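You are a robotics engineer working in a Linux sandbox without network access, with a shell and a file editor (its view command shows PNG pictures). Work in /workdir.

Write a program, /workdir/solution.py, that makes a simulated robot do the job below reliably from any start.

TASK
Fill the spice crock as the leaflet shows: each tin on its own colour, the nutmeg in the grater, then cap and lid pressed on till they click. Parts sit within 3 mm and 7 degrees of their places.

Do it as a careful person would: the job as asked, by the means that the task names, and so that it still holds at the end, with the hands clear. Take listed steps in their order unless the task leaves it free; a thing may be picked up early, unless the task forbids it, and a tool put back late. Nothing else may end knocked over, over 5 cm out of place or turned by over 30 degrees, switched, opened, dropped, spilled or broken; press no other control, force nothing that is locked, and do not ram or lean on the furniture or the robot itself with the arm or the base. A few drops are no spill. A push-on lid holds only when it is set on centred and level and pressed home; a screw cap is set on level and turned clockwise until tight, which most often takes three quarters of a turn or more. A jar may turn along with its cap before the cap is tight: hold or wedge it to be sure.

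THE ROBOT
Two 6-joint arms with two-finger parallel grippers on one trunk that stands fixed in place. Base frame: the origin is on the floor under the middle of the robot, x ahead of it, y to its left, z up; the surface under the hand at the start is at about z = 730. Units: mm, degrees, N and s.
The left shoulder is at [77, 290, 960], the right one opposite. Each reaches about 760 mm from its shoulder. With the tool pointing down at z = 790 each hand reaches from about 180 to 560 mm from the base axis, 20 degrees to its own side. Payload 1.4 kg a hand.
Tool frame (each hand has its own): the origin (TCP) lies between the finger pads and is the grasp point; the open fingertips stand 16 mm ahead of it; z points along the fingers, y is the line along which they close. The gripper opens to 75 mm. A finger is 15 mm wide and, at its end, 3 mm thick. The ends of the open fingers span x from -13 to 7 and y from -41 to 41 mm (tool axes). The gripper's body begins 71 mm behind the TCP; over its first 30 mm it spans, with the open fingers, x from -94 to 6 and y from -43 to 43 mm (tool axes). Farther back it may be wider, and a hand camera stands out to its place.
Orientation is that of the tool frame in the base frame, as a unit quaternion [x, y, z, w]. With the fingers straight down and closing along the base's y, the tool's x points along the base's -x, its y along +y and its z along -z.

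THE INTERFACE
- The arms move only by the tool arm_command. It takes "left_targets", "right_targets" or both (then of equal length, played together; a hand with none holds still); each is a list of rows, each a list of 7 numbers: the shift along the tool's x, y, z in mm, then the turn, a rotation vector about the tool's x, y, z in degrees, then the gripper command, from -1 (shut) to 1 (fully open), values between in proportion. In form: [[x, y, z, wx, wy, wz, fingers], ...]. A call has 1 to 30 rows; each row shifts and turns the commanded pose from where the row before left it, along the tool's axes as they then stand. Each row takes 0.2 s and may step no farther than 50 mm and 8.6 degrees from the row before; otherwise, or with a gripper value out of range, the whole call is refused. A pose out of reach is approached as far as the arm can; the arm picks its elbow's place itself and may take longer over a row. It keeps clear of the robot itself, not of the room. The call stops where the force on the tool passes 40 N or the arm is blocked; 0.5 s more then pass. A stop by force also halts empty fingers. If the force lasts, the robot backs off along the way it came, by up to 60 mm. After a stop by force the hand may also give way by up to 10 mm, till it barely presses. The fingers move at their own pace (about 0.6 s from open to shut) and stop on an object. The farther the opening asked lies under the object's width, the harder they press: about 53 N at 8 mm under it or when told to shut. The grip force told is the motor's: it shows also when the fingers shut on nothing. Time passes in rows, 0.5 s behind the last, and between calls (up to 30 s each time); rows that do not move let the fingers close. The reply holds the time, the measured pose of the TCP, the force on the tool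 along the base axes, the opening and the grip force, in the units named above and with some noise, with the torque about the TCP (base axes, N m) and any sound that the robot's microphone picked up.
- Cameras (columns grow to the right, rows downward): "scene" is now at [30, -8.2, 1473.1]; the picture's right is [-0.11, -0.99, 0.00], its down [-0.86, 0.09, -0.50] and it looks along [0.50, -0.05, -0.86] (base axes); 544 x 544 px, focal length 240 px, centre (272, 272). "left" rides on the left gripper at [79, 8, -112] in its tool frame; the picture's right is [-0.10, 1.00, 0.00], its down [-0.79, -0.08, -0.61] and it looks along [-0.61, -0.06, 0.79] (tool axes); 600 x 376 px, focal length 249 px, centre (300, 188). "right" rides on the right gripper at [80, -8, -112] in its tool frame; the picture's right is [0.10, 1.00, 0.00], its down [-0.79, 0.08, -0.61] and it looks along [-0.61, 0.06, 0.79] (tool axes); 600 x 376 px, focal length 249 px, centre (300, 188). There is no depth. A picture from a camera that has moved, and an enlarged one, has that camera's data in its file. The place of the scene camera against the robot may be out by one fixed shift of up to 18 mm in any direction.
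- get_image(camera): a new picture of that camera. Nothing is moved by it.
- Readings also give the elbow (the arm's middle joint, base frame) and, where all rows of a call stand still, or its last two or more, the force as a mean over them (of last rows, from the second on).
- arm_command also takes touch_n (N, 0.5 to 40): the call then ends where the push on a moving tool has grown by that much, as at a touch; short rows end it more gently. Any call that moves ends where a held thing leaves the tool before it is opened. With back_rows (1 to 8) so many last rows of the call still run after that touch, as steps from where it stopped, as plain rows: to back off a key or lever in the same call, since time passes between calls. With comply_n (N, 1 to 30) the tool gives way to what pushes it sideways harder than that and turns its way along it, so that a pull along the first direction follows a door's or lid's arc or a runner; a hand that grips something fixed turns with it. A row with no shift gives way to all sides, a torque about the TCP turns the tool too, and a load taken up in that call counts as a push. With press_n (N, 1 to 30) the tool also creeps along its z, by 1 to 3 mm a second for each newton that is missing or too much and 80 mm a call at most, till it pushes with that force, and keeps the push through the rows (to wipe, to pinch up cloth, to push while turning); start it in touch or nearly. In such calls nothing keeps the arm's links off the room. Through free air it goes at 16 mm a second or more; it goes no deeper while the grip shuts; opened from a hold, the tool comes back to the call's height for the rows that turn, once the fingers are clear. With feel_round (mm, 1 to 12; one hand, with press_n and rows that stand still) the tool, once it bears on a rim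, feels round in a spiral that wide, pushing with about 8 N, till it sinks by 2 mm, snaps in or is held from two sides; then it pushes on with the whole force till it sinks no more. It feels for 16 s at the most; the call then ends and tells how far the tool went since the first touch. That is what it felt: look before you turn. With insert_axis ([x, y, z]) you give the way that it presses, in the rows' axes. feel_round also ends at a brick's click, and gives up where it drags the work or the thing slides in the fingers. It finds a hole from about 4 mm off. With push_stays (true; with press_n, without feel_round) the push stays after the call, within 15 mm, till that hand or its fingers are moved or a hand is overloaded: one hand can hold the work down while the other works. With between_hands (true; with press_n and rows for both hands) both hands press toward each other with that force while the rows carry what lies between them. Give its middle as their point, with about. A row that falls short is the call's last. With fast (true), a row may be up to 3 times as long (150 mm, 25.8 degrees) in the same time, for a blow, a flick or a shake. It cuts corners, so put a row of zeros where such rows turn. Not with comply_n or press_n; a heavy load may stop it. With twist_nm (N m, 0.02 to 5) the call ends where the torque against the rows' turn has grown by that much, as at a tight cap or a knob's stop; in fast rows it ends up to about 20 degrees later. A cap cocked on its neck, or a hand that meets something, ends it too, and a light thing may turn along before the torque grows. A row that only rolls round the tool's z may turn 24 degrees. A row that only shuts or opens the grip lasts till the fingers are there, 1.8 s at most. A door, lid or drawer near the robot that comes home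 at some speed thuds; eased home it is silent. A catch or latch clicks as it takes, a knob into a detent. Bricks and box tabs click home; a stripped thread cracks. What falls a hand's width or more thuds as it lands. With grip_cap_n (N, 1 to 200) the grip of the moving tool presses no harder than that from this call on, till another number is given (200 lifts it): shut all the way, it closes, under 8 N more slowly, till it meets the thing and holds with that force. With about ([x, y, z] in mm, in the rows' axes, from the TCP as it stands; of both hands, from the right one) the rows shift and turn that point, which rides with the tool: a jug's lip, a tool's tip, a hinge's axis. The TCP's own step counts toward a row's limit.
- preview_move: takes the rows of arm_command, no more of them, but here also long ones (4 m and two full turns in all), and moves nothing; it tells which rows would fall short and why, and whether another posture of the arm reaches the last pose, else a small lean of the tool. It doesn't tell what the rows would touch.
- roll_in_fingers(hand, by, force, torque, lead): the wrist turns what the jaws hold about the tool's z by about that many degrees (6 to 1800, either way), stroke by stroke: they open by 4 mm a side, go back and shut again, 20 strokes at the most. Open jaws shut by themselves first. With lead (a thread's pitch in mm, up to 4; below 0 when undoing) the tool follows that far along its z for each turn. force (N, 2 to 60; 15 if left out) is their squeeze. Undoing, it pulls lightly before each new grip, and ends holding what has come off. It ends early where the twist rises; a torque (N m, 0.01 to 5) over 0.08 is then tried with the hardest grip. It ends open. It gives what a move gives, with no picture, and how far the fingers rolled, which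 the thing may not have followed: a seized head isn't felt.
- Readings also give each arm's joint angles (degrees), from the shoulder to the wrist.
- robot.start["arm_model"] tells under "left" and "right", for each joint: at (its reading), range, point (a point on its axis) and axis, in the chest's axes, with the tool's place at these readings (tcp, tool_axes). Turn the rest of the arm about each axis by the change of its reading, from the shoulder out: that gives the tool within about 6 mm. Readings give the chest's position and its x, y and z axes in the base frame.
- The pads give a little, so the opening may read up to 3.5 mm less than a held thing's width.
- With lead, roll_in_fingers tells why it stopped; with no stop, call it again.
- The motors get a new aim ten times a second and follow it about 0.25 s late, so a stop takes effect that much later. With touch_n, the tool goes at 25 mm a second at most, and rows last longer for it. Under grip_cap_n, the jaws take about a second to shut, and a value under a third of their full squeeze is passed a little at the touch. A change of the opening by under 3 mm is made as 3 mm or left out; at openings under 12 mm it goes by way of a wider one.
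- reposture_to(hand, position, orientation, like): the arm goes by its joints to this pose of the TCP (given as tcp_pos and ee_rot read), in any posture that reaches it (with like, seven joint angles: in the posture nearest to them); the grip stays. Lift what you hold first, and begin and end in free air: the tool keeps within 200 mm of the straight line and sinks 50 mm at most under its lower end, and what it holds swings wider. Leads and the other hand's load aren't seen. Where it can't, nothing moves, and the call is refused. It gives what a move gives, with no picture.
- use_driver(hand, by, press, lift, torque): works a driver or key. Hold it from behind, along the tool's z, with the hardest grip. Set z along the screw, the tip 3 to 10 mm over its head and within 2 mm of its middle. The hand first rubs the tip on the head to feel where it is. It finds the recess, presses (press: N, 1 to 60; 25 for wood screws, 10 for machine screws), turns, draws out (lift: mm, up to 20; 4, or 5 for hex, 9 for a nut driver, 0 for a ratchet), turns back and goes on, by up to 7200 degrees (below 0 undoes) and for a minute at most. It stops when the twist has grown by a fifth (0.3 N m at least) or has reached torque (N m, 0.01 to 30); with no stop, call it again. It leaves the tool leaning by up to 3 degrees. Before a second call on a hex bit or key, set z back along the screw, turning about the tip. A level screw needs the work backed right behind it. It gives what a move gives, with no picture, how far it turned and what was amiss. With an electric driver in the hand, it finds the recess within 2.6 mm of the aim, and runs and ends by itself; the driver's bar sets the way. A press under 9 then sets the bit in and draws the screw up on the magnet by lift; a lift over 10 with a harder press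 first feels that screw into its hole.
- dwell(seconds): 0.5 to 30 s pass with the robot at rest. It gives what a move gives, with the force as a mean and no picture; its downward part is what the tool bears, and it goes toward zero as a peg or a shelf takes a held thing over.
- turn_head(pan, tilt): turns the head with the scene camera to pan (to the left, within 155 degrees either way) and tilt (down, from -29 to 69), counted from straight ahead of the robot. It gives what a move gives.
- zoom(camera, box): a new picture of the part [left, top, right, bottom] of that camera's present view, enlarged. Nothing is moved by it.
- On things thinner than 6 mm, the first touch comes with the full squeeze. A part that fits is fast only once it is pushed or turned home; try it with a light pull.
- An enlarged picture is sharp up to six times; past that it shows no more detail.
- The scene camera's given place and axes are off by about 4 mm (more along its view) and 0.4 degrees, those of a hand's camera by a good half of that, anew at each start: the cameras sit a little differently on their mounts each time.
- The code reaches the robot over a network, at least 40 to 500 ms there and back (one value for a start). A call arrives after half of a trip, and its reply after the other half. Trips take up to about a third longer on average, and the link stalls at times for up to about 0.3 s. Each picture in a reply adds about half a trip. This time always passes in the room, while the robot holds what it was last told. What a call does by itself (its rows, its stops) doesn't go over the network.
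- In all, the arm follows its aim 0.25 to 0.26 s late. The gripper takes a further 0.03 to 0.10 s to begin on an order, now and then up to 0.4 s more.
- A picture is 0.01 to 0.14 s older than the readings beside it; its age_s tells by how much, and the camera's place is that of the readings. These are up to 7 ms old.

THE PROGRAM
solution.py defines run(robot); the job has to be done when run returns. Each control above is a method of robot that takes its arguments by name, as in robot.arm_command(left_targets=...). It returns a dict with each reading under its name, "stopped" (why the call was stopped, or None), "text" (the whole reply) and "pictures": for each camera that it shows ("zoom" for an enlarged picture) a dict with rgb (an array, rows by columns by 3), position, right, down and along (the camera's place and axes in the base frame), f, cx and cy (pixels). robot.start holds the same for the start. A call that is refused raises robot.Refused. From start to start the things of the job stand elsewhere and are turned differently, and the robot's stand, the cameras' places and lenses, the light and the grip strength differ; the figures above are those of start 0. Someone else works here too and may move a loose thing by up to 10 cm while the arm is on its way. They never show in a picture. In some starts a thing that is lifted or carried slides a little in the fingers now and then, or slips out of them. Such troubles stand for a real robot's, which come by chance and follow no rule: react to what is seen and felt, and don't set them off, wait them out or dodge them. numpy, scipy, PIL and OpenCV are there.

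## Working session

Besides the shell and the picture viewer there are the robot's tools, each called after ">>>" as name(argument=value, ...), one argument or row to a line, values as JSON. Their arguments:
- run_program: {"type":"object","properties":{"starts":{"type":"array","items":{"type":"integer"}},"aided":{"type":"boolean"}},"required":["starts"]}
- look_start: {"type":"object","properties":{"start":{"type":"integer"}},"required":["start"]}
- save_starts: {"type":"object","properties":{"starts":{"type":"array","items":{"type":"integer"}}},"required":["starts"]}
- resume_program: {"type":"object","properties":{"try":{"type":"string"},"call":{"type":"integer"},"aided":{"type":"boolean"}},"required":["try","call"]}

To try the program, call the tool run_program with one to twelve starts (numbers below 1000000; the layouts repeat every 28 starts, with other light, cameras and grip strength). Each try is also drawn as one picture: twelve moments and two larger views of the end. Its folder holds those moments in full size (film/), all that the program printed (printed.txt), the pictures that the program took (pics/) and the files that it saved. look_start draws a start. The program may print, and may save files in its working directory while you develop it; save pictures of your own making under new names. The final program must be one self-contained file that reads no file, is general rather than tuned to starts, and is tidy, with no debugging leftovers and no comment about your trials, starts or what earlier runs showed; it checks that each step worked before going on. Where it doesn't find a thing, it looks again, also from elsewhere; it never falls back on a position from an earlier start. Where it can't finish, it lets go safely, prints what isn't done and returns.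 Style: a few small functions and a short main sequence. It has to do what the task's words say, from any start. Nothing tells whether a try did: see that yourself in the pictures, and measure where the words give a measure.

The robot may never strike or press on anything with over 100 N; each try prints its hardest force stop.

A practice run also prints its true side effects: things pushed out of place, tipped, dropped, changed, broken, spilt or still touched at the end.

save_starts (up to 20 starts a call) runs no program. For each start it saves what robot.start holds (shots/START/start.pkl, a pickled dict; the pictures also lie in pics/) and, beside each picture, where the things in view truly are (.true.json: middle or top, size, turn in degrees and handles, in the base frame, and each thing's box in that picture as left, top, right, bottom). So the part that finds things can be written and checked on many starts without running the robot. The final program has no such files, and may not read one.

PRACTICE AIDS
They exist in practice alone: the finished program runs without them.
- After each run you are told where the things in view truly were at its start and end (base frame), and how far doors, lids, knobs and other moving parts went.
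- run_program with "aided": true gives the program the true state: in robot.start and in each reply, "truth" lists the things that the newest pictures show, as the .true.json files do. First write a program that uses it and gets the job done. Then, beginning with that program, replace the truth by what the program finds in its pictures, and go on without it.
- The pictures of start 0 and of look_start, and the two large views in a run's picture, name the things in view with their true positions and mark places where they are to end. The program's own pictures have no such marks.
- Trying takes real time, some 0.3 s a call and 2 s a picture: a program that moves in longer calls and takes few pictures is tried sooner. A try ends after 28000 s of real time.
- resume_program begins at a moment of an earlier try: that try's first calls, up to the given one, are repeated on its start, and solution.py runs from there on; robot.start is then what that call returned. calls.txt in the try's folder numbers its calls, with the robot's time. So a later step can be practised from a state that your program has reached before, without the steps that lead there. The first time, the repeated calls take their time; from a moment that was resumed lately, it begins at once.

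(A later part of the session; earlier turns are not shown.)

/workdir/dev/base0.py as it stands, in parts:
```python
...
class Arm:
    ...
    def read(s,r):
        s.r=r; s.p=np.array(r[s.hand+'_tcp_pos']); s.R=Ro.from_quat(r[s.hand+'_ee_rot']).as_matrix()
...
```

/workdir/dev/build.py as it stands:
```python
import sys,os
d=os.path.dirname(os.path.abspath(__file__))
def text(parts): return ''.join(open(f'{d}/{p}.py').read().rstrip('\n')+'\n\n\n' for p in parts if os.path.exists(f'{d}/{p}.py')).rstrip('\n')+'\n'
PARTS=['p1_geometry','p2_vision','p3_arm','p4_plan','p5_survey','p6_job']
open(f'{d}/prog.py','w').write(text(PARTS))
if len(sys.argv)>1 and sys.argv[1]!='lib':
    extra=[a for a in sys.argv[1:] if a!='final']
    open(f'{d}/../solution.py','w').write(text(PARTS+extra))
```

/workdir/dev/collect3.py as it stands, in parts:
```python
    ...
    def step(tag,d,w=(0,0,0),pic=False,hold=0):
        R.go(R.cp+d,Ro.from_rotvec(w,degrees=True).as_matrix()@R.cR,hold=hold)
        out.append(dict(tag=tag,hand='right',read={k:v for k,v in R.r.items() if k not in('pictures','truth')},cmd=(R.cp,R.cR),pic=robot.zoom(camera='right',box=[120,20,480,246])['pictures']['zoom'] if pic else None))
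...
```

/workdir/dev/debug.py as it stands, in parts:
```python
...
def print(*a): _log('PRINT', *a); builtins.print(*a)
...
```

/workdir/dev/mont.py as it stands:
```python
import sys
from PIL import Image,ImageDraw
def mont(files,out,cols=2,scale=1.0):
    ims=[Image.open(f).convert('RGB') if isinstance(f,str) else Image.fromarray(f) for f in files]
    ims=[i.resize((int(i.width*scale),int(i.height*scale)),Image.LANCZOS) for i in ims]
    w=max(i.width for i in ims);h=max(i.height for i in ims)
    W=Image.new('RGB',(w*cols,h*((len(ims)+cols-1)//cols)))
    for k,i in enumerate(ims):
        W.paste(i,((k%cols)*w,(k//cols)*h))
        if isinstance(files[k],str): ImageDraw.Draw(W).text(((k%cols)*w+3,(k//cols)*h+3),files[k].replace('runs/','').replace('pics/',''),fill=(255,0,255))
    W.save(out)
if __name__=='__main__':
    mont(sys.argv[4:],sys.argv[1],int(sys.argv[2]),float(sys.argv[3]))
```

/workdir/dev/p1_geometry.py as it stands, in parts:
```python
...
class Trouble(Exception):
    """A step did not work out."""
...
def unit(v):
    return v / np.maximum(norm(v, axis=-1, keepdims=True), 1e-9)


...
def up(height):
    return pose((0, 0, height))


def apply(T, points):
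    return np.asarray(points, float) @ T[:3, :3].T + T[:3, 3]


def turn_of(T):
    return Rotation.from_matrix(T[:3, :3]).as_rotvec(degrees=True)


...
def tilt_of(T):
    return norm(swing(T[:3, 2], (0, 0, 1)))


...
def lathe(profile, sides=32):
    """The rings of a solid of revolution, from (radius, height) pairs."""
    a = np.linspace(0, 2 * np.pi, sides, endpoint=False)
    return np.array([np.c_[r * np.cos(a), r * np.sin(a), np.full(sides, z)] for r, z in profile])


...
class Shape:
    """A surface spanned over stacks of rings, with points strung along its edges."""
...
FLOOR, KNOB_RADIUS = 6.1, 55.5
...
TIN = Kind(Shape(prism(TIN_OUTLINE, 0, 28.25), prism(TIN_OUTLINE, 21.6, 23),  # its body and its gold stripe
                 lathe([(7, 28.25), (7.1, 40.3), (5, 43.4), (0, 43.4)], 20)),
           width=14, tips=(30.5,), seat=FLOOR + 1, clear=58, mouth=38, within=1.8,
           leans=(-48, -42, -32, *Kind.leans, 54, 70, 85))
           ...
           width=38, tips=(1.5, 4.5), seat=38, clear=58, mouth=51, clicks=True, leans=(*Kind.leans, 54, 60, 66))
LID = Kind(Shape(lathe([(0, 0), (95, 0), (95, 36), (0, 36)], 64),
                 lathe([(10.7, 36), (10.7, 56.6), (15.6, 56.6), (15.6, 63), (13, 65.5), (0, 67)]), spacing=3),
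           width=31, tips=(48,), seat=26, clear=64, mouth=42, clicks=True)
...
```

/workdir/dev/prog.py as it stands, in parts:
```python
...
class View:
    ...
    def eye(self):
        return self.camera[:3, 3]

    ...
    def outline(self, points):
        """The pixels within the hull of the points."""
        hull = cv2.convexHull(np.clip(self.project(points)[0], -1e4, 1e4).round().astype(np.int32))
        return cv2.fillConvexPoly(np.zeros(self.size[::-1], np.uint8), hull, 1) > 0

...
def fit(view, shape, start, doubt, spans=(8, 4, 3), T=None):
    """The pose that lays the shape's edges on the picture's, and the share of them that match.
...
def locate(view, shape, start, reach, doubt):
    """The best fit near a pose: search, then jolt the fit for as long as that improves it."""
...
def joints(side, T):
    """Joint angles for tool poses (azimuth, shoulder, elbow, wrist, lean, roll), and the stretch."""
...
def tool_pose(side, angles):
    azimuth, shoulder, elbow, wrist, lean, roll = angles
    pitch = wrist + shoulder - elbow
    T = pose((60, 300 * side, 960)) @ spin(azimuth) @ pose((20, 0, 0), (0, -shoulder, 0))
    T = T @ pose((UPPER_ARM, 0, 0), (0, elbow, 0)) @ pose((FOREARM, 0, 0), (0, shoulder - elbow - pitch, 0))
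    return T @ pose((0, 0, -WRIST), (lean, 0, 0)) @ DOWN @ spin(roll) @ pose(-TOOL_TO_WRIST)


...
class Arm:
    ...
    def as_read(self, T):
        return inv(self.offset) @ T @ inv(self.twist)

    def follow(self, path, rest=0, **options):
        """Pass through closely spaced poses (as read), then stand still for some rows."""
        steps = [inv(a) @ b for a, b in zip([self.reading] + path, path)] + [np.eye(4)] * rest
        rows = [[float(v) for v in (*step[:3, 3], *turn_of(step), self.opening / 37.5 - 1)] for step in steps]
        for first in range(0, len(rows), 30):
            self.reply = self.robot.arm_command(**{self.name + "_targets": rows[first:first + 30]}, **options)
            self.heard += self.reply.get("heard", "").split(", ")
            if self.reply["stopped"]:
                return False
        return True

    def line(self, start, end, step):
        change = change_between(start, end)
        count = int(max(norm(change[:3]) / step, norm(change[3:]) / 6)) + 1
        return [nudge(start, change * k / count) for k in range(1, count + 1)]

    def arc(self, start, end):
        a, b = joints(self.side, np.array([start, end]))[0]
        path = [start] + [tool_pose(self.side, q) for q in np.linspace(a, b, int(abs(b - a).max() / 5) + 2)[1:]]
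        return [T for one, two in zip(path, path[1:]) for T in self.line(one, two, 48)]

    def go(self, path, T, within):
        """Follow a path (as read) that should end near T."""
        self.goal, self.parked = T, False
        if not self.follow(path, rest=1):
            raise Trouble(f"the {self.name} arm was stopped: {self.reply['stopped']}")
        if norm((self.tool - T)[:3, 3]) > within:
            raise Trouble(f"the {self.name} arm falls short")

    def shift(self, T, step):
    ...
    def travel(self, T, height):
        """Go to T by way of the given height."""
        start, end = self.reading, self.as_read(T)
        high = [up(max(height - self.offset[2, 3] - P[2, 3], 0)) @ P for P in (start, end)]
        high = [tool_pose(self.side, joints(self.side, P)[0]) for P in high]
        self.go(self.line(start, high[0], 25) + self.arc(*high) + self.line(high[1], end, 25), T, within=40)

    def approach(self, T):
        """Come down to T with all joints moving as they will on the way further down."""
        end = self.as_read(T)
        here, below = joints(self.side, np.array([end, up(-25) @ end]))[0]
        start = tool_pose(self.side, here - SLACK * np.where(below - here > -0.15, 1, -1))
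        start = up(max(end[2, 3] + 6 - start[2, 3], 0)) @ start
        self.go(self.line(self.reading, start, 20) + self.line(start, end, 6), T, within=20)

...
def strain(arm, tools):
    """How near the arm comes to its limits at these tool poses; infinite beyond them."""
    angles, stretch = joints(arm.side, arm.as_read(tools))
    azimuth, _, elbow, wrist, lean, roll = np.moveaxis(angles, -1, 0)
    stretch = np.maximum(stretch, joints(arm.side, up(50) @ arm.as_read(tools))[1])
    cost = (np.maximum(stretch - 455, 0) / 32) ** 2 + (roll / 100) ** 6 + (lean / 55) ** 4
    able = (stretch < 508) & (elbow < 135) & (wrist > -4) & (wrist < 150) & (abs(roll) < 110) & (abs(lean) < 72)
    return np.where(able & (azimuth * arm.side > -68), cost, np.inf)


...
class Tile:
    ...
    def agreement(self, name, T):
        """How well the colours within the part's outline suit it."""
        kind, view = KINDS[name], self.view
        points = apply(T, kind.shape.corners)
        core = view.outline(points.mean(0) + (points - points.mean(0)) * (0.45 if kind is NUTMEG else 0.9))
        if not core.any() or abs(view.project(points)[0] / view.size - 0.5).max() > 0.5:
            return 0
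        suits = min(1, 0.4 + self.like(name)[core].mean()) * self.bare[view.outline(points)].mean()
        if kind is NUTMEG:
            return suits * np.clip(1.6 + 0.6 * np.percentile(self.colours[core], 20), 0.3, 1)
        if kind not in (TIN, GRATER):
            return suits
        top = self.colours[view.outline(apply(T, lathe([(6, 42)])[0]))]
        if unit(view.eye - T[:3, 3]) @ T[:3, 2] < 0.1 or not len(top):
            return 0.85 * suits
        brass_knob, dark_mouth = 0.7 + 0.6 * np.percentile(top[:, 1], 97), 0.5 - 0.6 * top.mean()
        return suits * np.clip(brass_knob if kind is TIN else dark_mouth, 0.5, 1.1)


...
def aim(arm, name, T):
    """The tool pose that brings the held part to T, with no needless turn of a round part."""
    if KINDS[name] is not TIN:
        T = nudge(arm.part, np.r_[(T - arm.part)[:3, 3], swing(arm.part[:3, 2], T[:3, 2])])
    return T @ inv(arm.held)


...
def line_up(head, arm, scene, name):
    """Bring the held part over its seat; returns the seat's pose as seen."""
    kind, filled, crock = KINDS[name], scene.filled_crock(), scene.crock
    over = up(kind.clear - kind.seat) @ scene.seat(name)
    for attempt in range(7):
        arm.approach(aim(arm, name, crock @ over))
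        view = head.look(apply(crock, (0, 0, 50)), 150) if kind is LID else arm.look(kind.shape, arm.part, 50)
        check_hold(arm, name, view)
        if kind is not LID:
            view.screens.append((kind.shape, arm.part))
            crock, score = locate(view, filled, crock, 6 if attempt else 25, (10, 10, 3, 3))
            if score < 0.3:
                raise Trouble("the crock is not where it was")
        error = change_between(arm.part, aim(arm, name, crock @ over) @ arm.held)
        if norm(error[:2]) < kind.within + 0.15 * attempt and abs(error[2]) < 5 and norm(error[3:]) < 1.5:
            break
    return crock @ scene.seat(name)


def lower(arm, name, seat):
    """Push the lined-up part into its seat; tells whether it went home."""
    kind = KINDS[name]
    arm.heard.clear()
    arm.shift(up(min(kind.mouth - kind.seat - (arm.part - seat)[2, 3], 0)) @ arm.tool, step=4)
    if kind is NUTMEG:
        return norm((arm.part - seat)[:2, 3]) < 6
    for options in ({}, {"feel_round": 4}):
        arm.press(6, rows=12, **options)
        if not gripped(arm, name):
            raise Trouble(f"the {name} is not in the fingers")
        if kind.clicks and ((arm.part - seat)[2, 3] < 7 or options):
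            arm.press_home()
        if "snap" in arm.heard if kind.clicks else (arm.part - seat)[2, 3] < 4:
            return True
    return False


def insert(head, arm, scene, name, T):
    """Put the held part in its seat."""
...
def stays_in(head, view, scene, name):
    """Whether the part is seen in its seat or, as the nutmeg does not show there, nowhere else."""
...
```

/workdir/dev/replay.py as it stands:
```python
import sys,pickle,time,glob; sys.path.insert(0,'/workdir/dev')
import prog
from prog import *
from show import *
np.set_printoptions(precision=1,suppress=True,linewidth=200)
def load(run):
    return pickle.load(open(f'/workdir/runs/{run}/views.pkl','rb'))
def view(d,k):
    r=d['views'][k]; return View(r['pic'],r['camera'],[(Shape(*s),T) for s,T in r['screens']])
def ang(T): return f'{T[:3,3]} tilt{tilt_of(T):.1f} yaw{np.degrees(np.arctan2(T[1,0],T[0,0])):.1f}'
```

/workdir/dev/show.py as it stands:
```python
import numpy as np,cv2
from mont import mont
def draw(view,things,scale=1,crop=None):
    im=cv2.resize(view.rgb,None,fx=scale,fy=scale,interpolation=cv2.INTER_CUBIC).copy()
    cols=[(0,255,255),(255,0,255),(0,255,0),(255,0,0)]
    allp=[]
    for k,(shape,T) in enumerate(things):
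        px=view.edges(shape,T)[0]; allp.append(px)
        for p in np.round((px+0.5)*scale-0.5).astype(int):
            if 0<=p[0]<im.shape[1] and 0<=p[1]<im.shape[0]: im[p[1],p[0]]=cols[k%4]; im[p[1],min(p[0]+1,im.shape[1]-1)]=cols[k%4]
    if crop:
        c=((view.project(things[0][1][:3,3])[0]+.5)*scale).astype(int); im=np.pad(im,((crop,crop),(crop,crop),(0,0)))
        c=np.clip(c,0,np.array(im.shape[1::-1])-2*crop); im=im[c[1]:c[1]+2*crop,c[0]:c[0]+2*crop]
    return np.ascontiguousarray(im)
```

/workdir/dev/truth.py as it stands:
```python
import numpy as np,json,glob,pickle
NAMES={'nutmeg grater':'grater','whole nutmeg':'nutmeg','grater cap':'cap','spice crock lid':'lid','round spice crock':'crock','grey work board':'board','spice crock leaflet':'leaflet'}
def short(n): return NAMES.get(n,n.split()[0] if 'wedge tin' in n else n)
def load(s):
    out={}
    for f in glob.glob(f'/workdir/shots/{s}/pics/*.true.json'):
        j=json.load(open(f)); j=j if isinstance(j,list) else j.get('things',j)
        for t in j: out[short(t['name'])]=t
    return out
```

```bash
cd /workdir; cat > /tmp/a.py <<'EOF'
import sys; sys.path.insert(0,'/workdir/dev')
from replay import *
data=[]
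for run in ('018_start0','018_start2','018_start14','018_start3'):
    d=load(run); V=d['views']
    ks=[k for k,r in enumerate(V) if any(n=='lid' for n,T,s in r['fits'])]
    C=[T for r in V[:ks[-1]-2] if not r['screens'] for n,T,s in r['fits'] if n=='crock'][-1]
    for k in ks:
        v=view(d,k); T=[T for n,T,s in V[k]['fits'] if n=='lid'][0]; t=V[k]['truth'] 
        head=not V[k]['screens'] or k==ks[-1]
        if k==ks[-1]: v.screens=[]
        true=np.array(t['lid']['centre'])-np.r_[d['truth']['crock']['centre'][:2],744]-(0,0,33.3)+C[:3,3] if 'lid' in t else None
        data.append((run,k,head,v,T,true))
for prof in ([(95,0),(95,36)],[(95,0),(94.2,32.7),(93.4,33.6)],[(95,0),(93.7,33.4)],[(94.8,0),(94.0,33.2)],[(95,0),(94.6,32.2),(93.4,33.6)]):
    H=prof[-1][1]
    S=Shape(lathe([(0,0),*prof,(0,H)],64),lathe([(10.7,H),(10.7,56.6),(15.6,56.6),(15.6,63),(13,65.5),(0,67)]),spacing=3)
    out={True:[],False:[]}
    for run,k,head,v,T,true in data:
        T2,s=locate(v,S,T,10,(5,3,5,8)) if head else fit(v,S,T,(10,10,4,8),(20,9,4,3))
        if true is not None: out[head].append(np.r_[s,T2[:3,3]-true,tilt_of(T2)])
    for h in (True,False): print(prof if h else '   hand',np.round(np.mean(out[h],0),2).tolist(),np.round(np.std(out[h],0),2).tolist(),len(out[h]))
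EOF
OMP_NUM_THREADS=1 python3 /tmp/a.py; python3 dev/mont.py /tmp/m.png 3 0.85 $(grep -h "v[0-9]* lid" runs/018_start2/log.txt | head -3 | sed 's/ *v\([0-9]*\) .*/runs\/018_start2\/fits\/v\1.jpg/')
```

```text
[(95, 0), (95, 36)] [0.5, 2.72, -0.43, -6.73, 0.99] [0.07, 0.81, 0.74, 0.62, 0.97] 15
   hand [0.5, 0.89, 1.25, -3.36, 1.31] [0.04, 3.02, 2.42, 2.0, 0.62] 12
[(95, 0), (94.2, 32.7), (93.4, 33.6)] [0.46, -0.64, -0.54, 1.0, 1.1] [0.08, 1.1, 0.7, 1.59, 1.02] 15
   hand [0.54, -1.38, 0.83, 0.68, 1.16] [0.06, 2.89, 2.66, 1.96, 0.57] 12
[(95, 0), (93.7, 33.4)] [0.5, 0.21, -0.52, -0.15, 1.19] [0.1, 1.08, 0.68, 1.47, 0.88] 15
   hand [0.57, -1.47, 0.82, 0.52, 1.06] [0.06, 2.84, 2.67, 1.94, 0.43] 12
[(94.8, 0), (94.0, 33.2)] [0.49, -0.92, -0.54, 0.93, 1.06] [0.09, 0.78, 0.72, 1.05, 1.06] 15
   hand [0.56, -1.11, 0.87, 0.31, 1.07] [0.05, 2.83, 2.63, 1.97, 0.43] 12
[(95, 0), (94.6, 32.2), (93.4, 33.6)] [0.48, 0.34, -0.46, -0.23, 1.45] [0.07, 0.7, 0.69, 0.85, 0.82] 15
   hand [0.5, -1.01, 0.89, 0.54, 1.2] [0.04, 2.98, 2.65, 1.95, 0.55] 12Traceback (most recent call last):
  File "/workdir/dev/mont.py", line 13, in <module>
    mont(sys.argv[4:],sys.argv[1],int(sys.argv[2]),float(sys.argv[3]))
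    ~~~~^^^^^^^^^^^^^^^^^^^^^^^^^^^^^^^^^^^^^^^^^^^^^^^^^^^^^^^^^^^^^^
  File "/workdir/dev/mont.py", line 4, in mont
    ims=[Image.open(f).convert('RGB') if isinstance(f,str) else Image.fromarray(f) for f in files]
         ~~~~~~~~~~^^^
    fp = builtins.open(filename, "rb")
FileNotFoundError: [Errno 2] No such file or directory: 'survey'
```

View /tmp/m.png

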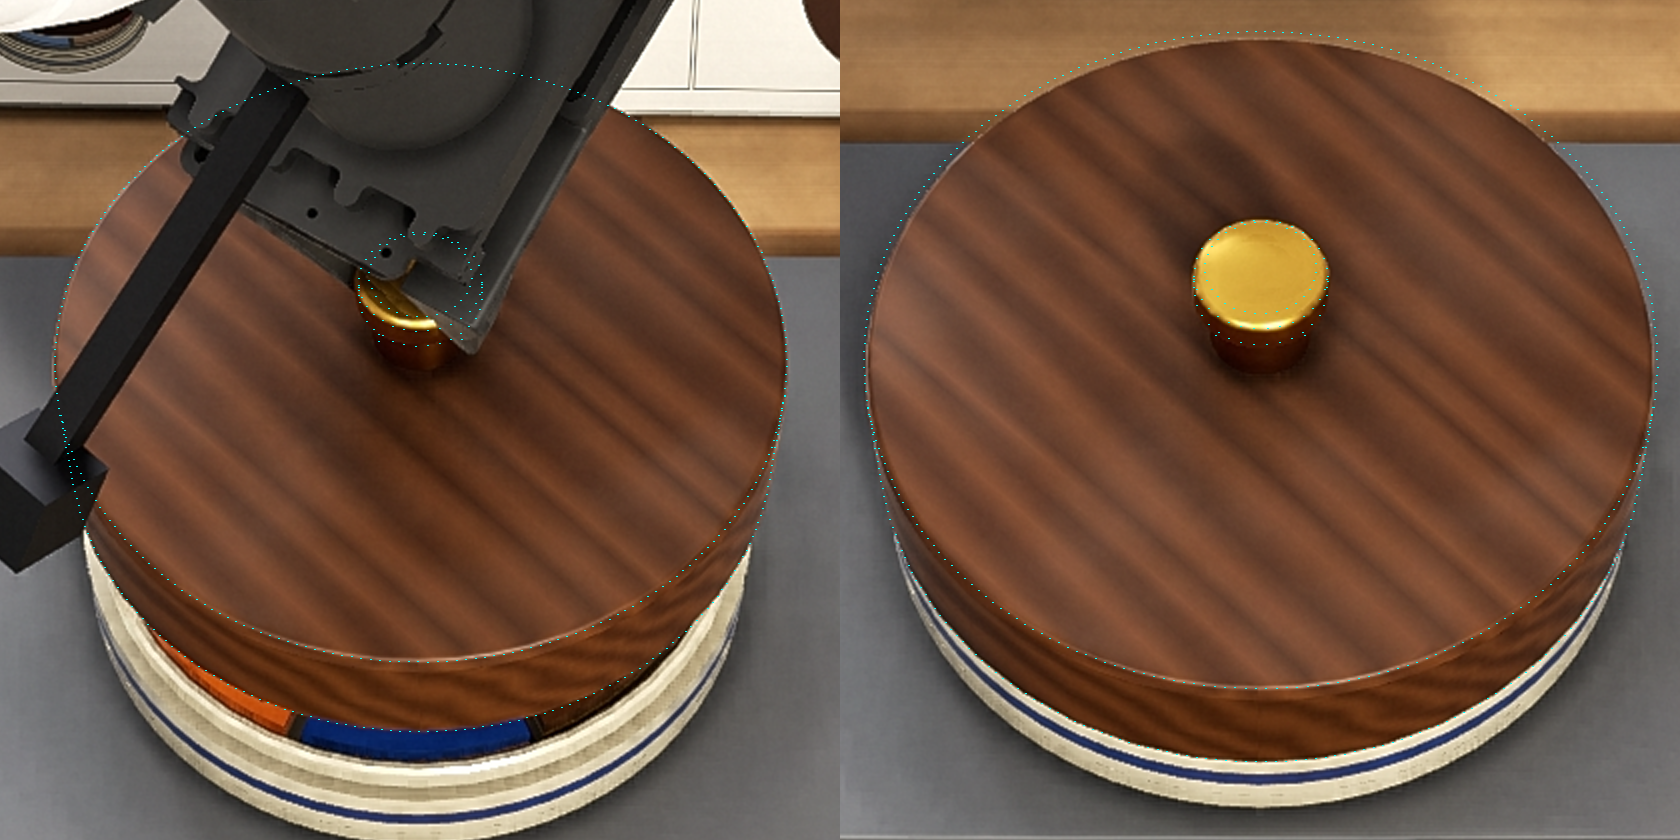

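```bash
cd /workdir; grep -B3 -A6 "TROUBLE" runs/018_start0/log.txt | cut -c1-200; echo; awk '/plan -> mace/{f=1} /plan -> lid/{f=0} f' runs/018_start2/log.txt | grep -v "reach ->" | cut -c1-170
```

```text
plan -> turmeric left lean 26 pick q[-53  48  81  51 -22  39] s392 put [504.6  23.2 752.9] q[-34  40  61  43  18 -47] s445 final True
[258 #127] pick left turmeric
  v58 tin 0.27 [282.2 -57.8 733.8] tilt3.1 yaw-67.0 moved [-17.4  29.8  -0.4   2.3  -1.8  -1.1]
  TROUBLE the turmeric is not where it was
PRINT Looking again: the turmeric is not where it was.
v59 crock 0.65 [465.5 -16.1 745.7] tilt0.1 yaw0.1 moved [-0.  0.  0.  0. -0. -0.]
v60 crock 0.65 [465.5 -16.1 745.7] tilt0.1 yaw0.1 moved [-0. -0.  0. -0. -0. -0.]
survey -> v61 turmeric 0.85 [282.2 -26.8 734. ] tilt0.7 yaw-65.5
plan -> turmeric left lean 26 pick q[-49  58  99  58 -22  42] s335 put [504.6  23.2 752.9] q[-34  40  61  43  18 -47] s445 final True
[276 #135] pick left turmeric

plan -> mace right lean 20 pick q[  2  45  72  44   9 -17] s417 put [444.4  38.  749.4] q[40 41 63 41 -2 20] s439 final True
[660 #289] pick right mace
  v122 tin 0.77 [ 535.9 -247.   742.4] tilt1.2 yaw135.1 moved [ 2.4  5.1 -1.1  1.1 -0.6  0.2]
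  v123 tin 0.75 [ 535.6 -245.7  742.5] tilt1.2 yaw135.3 moved [-0.3  1.3  0.1  0.   0.   0.2]
  set_fingers -> w 13.0
  v124 tin 0.72 [ 534.8 -243.2  766.6] tilt1.2 yaw135.7 moved [-0.6  1.5  0.4  0.1 -0.   0.3]
[679 #298] insert right mace
  v125 tin 0.65 [442.8  32.5 801.8] tilt1.2 yaw136.1 moved [-0.4 -0.1  0.3  0.2  0.   0. ]
  v125 crock 0.49 [481.7  -0.8 741.9] tilt1.5 yaw45.4 moved [-2.   0.4 -0.4 -1.2  0.8  0.2]
  v126 tin 0.66 [443.2  39.5 799.1] tilt1.8 yaw135.3 moved [ 0.3  0.1 -0.4 -0.2  0.1 -0.1]
  v126 crock 0.50 [482.2  -1.3 742.6] tilt1.6 yaw45.3 moved [ 0.5 -0.5  0.7 -0.   0.1 -0.1]
  line_up -> [ 0.3  1.6 49.7 -0.2  0.1] true r54.5 z821.0 t1
  CMD 306 {'press_n': 6} stopped:  {} F [0.9, -2.7, 10.0] w 13.0 [426.9, 25.2, 795.6]
  press -> at [-0.6  2.5  0.  -0.5  0.2] F[-0.2 -1.2  2.9]
  lower -> True mace [-0.6  2.5  0.  -0.5  0.2]
v127 crock 0.61 [483.7  -1.  742.3] tilt0.2 yaw45.1 moved [-0.1 -0.   0.  -0.  -0.   0. ]
v128 crock 0.52 [483.7  -1.1 742.3] tilt0.3 yaw45.0 moved [-0.  -0.   0.  -0.1  0.  -0. ]
v128 tin 0.78 [444.5  39.4 749.8] tilt0.2 yaw135.0 moved [ 0.   1.3  0.5  0.4 -0.3  0. ]
stays_in -> mace True true r53.0 z772.0 t0
survey -> v129 
plan -> sumac right lean -21 pick q[-23  32  53   5  -6 -70] s461 put [483.7  54.4 749.1] q[ 28  27  45  23  22 100] s478 final True
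[714 #314] pick right sumac
  v132 tin 0.75 [ 416.7 -468.1  744.4] tilt18.8 yaw-155.1 moved [ 1.1 12.6  6.6  2.2 -2.3 -0.7]
  v133 tin 0.75 [ 416.4 -467.7  743.8] tilt19.2 yaw-155.2 moved [-0.3  0.4 -0.6  0.4 -0.3 -0.1]
  set_fingers -> w 12.8
  v134 tin 0.74 [ 415.6 -472.5  768.5] tilt19.5 yaw-156.4 moved [-0.8 -1.   0.7  0.4 -0.2 -0.7]
[734 #323] insert right sumac
  v135 tin 0.70 [482.4  52.9 802.1] tilt1.0 yaw89.8 moved [-0.2  0.6  2.1  0.3 -0.1 -0.1]
  v135 crock 0.49 [482.   -0.4 749.3] tilt4.9 yaw47.0 moved [-1.7  0.7  7.  -0.7  4.7  1.9]
  MOVED cap [472.0, -9.0, 789.0] [473.0, -6.0, 790.0] 7
  v136 tin 0.69 [484.4  54.3 803.9] tilt5.2 yaw92.2 moved [ 0.7 -1.5 -0.6 -1.9 -0.9  0.1]
  v136 crock 0.49 [483.1   0.8 751. ] tilt5.0 yaw46.8 moved [ 1.1  1.2  1.7  0.4  0.2 -0.2]
  MOVED nutmeg [473.0, -7.0, 765.0] [475.0, -12.0, 764.0] 13
  MOVED cap [473.0, -6.0, 790.0] [473.0, -10.0, 789.0] 0
  v137 tin 0.68 [487.5  55.7 809.1] tilt5.1 yaw91.0 moved [-0.3 -1.2 -0.4 -1.6  0.4 -0.6]
  v137 crock 0.46 [482.9   0.  751.3] tilt5.1 yaw46.9 moved [-0.2 -0.8  0.3 -0.1  0.1  0.1]
  v138 tin 0.69 [486.   55.5 810.3] tilt6.2 yaw91.9 moved [-0.7 -0.8  1.4 -1.4  0.8 -0.2]
  v138 crock 0.47 [483.4   0.6 751.9] tilt4.9 yaw47.0 moved [ 0.5  0.6  0.6  0.1 -0.2  0.1]
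  v139 tin 0.73 [488.2  57.5 806.3] tilt3.8 yaw92.6 moved [ 1.3  1.1 -2.6  1.9 -1.5  0.6]
  v139 crock 0.47 [484.1   0.1 751.8] tilt4.8 yaw47.1 moved [ 0.7 -0.5 -0.  -0.1 -0.   0. ]
  v140 tin 0.69 [485.9  57.1 809.1] tilt4.5 yaw91.9 moved [-0.1 -0.2 -0.1 -0.1  0.1  0.1]
  v140 crock 0.47 [482.8   0.2 751.7] tilt4.9 yaw47.0 moved [-1.3  0.1 -0.2 -0.   0.1 -0.1]
  line_up -> [ 4.3  1.3 51.  -0.1 -0.4] true r54.0 z823.0 t1
  CMD 339 {'press_n': 6} stopped:  {} F [2.5, -2.3, 4.4] w 12.9 [477.7, 40.2, 803.6]
  press -> at [2.6 2.1 1.  0.1 0. ] F[-0.8 -2.2  2. ]
  lower -> True sumac [2.6 2.1 1.  0.1 0. ]
v141 crock 0.61 [483.6  -0.9 742.4] tilt0.2 yaw45.0 moved [-0.1  0.1  0.1  0.  -0.1  0. ]
v142 crock 0.50 [483.7  -0.9 742.4] tilt0.3 yaw45.0 moved [-0.1 -0.1  0.1 -0.  -0.1 -0. ]
v142 tin 0.74 [484.1  55.4 749.7] tilt0.7 yaw89.7 moved [ 0.4  0.7  0.4 -0.2 -0.8 -0.3]
stays_in -> sumac True true r54.0 z772.0 t0
survey -> v143 
```

```bash
cd /workdir; python3 - <<'EOF'
def sub(p,*pairs):
    p='/workdir/dev/'+p+'.py'; s=open(p).read()
    for a,b in zip(pairs[::2],pairs[1::2]):
        assert s.count(a)==1,(p,a,s.count(a)); s=s.replace(a,b)
    open(p,'w').write(s)
import inspect; open('/workdir/dev/ed.py','w').write('''def sub(p,*pairs):
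    p='/workdir/dev/'+p+'.py'; s=open(p).read()
    for a,b in zip(pairs[::2],pairs[1::2]):
        assert s.count(a)==1,(p,a,s.count(a)); s=s.replace(a,b)
    open(p,'w').write(s)
''')
sub('p1_geometry',"(95, 0), (95, 36), (0, 36)]","(95, 0), (94.6, 32.2), (93.4, 33.6), (0, 33.6)]","(10.7, 36), ","(10.7, 33.6), ",
    "seat=FLOOR + 1, clear=58","seat=FLOOR + 1, clear=61")
sub('p3_arm',
"SLACK = ","JOINT_RANGE = (-140, -20, 5, -9, -84, -115), (160, 170, 170, 160, 84, 115)\nSLACK = ",
'''        """Pass through closely spaced poses (as read), then stand still for some rows."""
        steps = [inv(a) @ b for a, b in zip([self.reading] + path, path)] + [np.eye(4)] * rest
        rows = [[float(v) for v in (*step[:3, 3], *turn_of(step), self.opening / 37.5 - 1)] for step in steps]
''','''        """Pass through closely spaced poses (as read), then stand still for some rows; tells whether it got through."""
        steps = [inv(a) @ b for a, b in zip([self.reading] + path, path)] + [np.eye(4)] * rest
        rows = [[float(v) for v in (*step[:3, 3], *turn_of(step), self.opening / 37.5 - 1)] for step in steps]
''',
'''            if self.reply["stopped"]:
''','''            if self.reply["stopped"] or first + 30 < len(path) and norm((self.reading - path[first + 29])[:3, 3]) > 40:
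''',
'''    def arc(self, start, end):
        a, b = joints(self.side, np.array([start, end]))[0]
        path = [start] + [tool_pose(self.side, q) for q in np.linspace(a, b, int(abs(b - a).max() / 5) + 2)[1:]]
        return [T for one, two in zip(path, path[1:]) for T in self.line(one, two, 48)]
''','''    def arc(self, start, end, step):
        """Poses from start to end, with the joints turning evenly."""
        a, b = joints(self.side, np.array([start, end]))[0]
        path = [start] + [tool_pose(self.side, q) for q in np.linspace(a, b, int(abs(b - a).max() / 5) + 2)[1:]]
        return [T for one, two in zip(path, path[1:]) for T in self.line(one, two, step)]
''',
'''        if not self.follow(path, rest=1):
            raise Trouble(f"the {self.name} arm was stopped: {self.reply['stopped']}")
        if norm((self.tool - T)[:3, 3]) > within:
            raise Trouble(f"the {self.name} arm falls short")
''','''        if not self.follow(path, rest=1) or norm((self.tool - T)[:3, 3]) > within:
            raise Trouble(self.reply["stopped"] or f"the {self.name} arm falls short")
''',
'''        high = [tool_pose(self.side, joints(self.side, P)[0]) for P in high]
        self.go(self.line(start, high[0], 25) + self.arc(*high) + self.line(high[1], end, 25), T, within=40)
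''','''        high = [tool_pose(self.side, np.clip(joints(self.side, P)[0], *JOINT_RANGE)) for P in high]
        self.go(self.arc(start, high[0], 25) + self.arc(*high, 48) + self.arc(high[1], end, 25), T, within=40)
''')
sub('p4_plan',
'''    """How near the arm comes to its limits at these tool poses; infinite beyond them."""
    angles, stretch = joints(arm.side, arm.as_read(tools))
    azimuth, _, elbow, wrist, lean, roll = np.moveaxis(angles, -1, 0)
    stretch = np.maximum(stretch, joints(arm.side, up(50) @ arm.as_read(tools))[1])
    cost = (np.maximum(stretch - 455, 0) / 32) ** 2 + (roll / 100) ** 6 + (lean / 55) ** 4
    able = (stretch < 508) & (elbow < 135) & (wrist > -4) & (wrist < 150) & (abs(roll) < 110) & (abs(lean) < 72)
    return np.where(able & (azimuth * arm.side > -68), cost, np.inf)
''','''    """How near the arm comes to its limits at and over these tool poses; infinite beyond them."""
    angles, stretch = joints(arm.side, arm.as_read(np.array([tools, up(50) @ tools])))
    azimuth, _, elbow, wrist, lean, roll = np.moveaxis(angles, -1, 0)
    cost = (np.maximum(stretch - 455, 0) / 32) ** 2 + (roll / 100) ** 6 + (lean / 55) ** 4 + np.clip(0.5 - wrist / 12, 0, 2)
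    able = (stretch < 508) & (elbow < 135) & (wrist > -7) & (wrist < 150) & (abs(roll) < 110) & (abs(lean) < 72)
    return np.where(able & (azimuth * arm.side > -68), cost, np.inf).max(0)
''')
sub('p6_job',
'''    for attempt in range(7):
        arm.approach(aim(arm, name, crock @ over))
        view''','''    for attempt in range(8):
        if attempt:
            arm.approach(aim(arm, name, crock @ over))
        view''',
"if norm(error[:2]) < kind.within + 0.15 * attempt and abs(error[2]) < 5 and norm(error[3:]) < 1.5:",
"if attempt and (np.array([norm(error[:2]), abs(error[2]), norm(error[3:])]) < (kind.within, 5, 1.5) + np.float64(0.15 * attempt)).all():",
"[:2, 3]) < 6\n","[:2, 3]) < 8\n")
sub('p6_job',"        if attempt and (np.array([norm(error[:2]), abs(error[2]), norm(error[3:])]) < (kind.within, 5, 1.5) + np.float64(0.15 * attempt)).all():",
"        if attempt and max(norm(error[:2]) / kind.within, abs(error[2]) / 5, norm(error[3:]) / 1.5) < 0.9 + 0.1 * attempt:")
sub('p5_survey',
'''        top = self.colours[view.outline(apply(T, lathe([(6, 42)])[0]))]
        if unit(view.eye - T[:3, 3]) @ T[:3, 2] < 0.1 or not len(top):
''','''        top = self.colours[view.outline(apply(T, lathe([(6, 42), (6, 38 if kind is TIN else 42)]).reshape(-1, 3)))]
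        if unit(view.eye - T[:3, 3]) @ T[:3, 2] < (-0.3 if kind is TIN else 0.1) or not len(top):
''')
EOF
python3 dev/build.py lib; OMP_NUM_THREADS=1 timeout 570 python3 dev/t_survey.py 017 013
```

```text
017_start31 L3 22s  [] jun0.50
017_start32 L4 44s  [] bay0.49 jun0.49 mac0.46 gin0.44 cap0.41
017_start33 L5 29s  [] jun0.35 gra0.46
017_start34 L6 28s  [] gra0.46
017_start35 L7 18s  [] 
017_start36 L8 37s  ['(ginger [ 521. -454.])'] jun0.50 clo0.47 nut0.49
017_start37 L9 31s  ['(nutmeg [564. 357.])'] lid0.50 bay0.50
017_start38 L10 18s  [] 
017_start39 L11 32s  [] clo0.40
017_start40 L12 37s  [] lid0.49 jun0.49 sum0.47 gra0.48
017_start41 L13 22s  [] 
017_start43 L15 28s  ['grater [-2.5 -0.2  1. ] dt7/0 dy0'] clo0.37
013_start0 L0 19s  [] 
013_start1 L1 17s  ['(nutmeg [632. 398.])'] pap0.46
013_start14 L14 22s  [] bay0.49 jun0.38
013_start2 L2 32s  [] pap0.45 jun0.44 cap0.47 nut0.31
```

```bash
cd /workdir; python3 dev/build.py debug
cat > dev/rep.sh <<'EOF'
#!/bin/bash
# summary of debug logs: dev/rep.sh 019
cd /workdir
for d in runs/$1_start*; do echo "== $d $(grep END $d/log.txt | tail -1 | cut -c1-24) moves $(grep -c 'plan ->' $d/log.txt) looks/lineup $(grep -c ' crock 0' $d/log.txt)"
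grep -h "MOVED\|PRINT L\|PRINT S\|PRINT The t\|stays_in.*False\|lower -> False\|feel_round\|stopped: s\|thud\|Error" $d/log.txt | grep -v "MOVED nutmeg" | sed 's/  */ /g' | cut -c1-150; done
EOF
chmod +x dev/rep.sh
```

```text
(no output)
```

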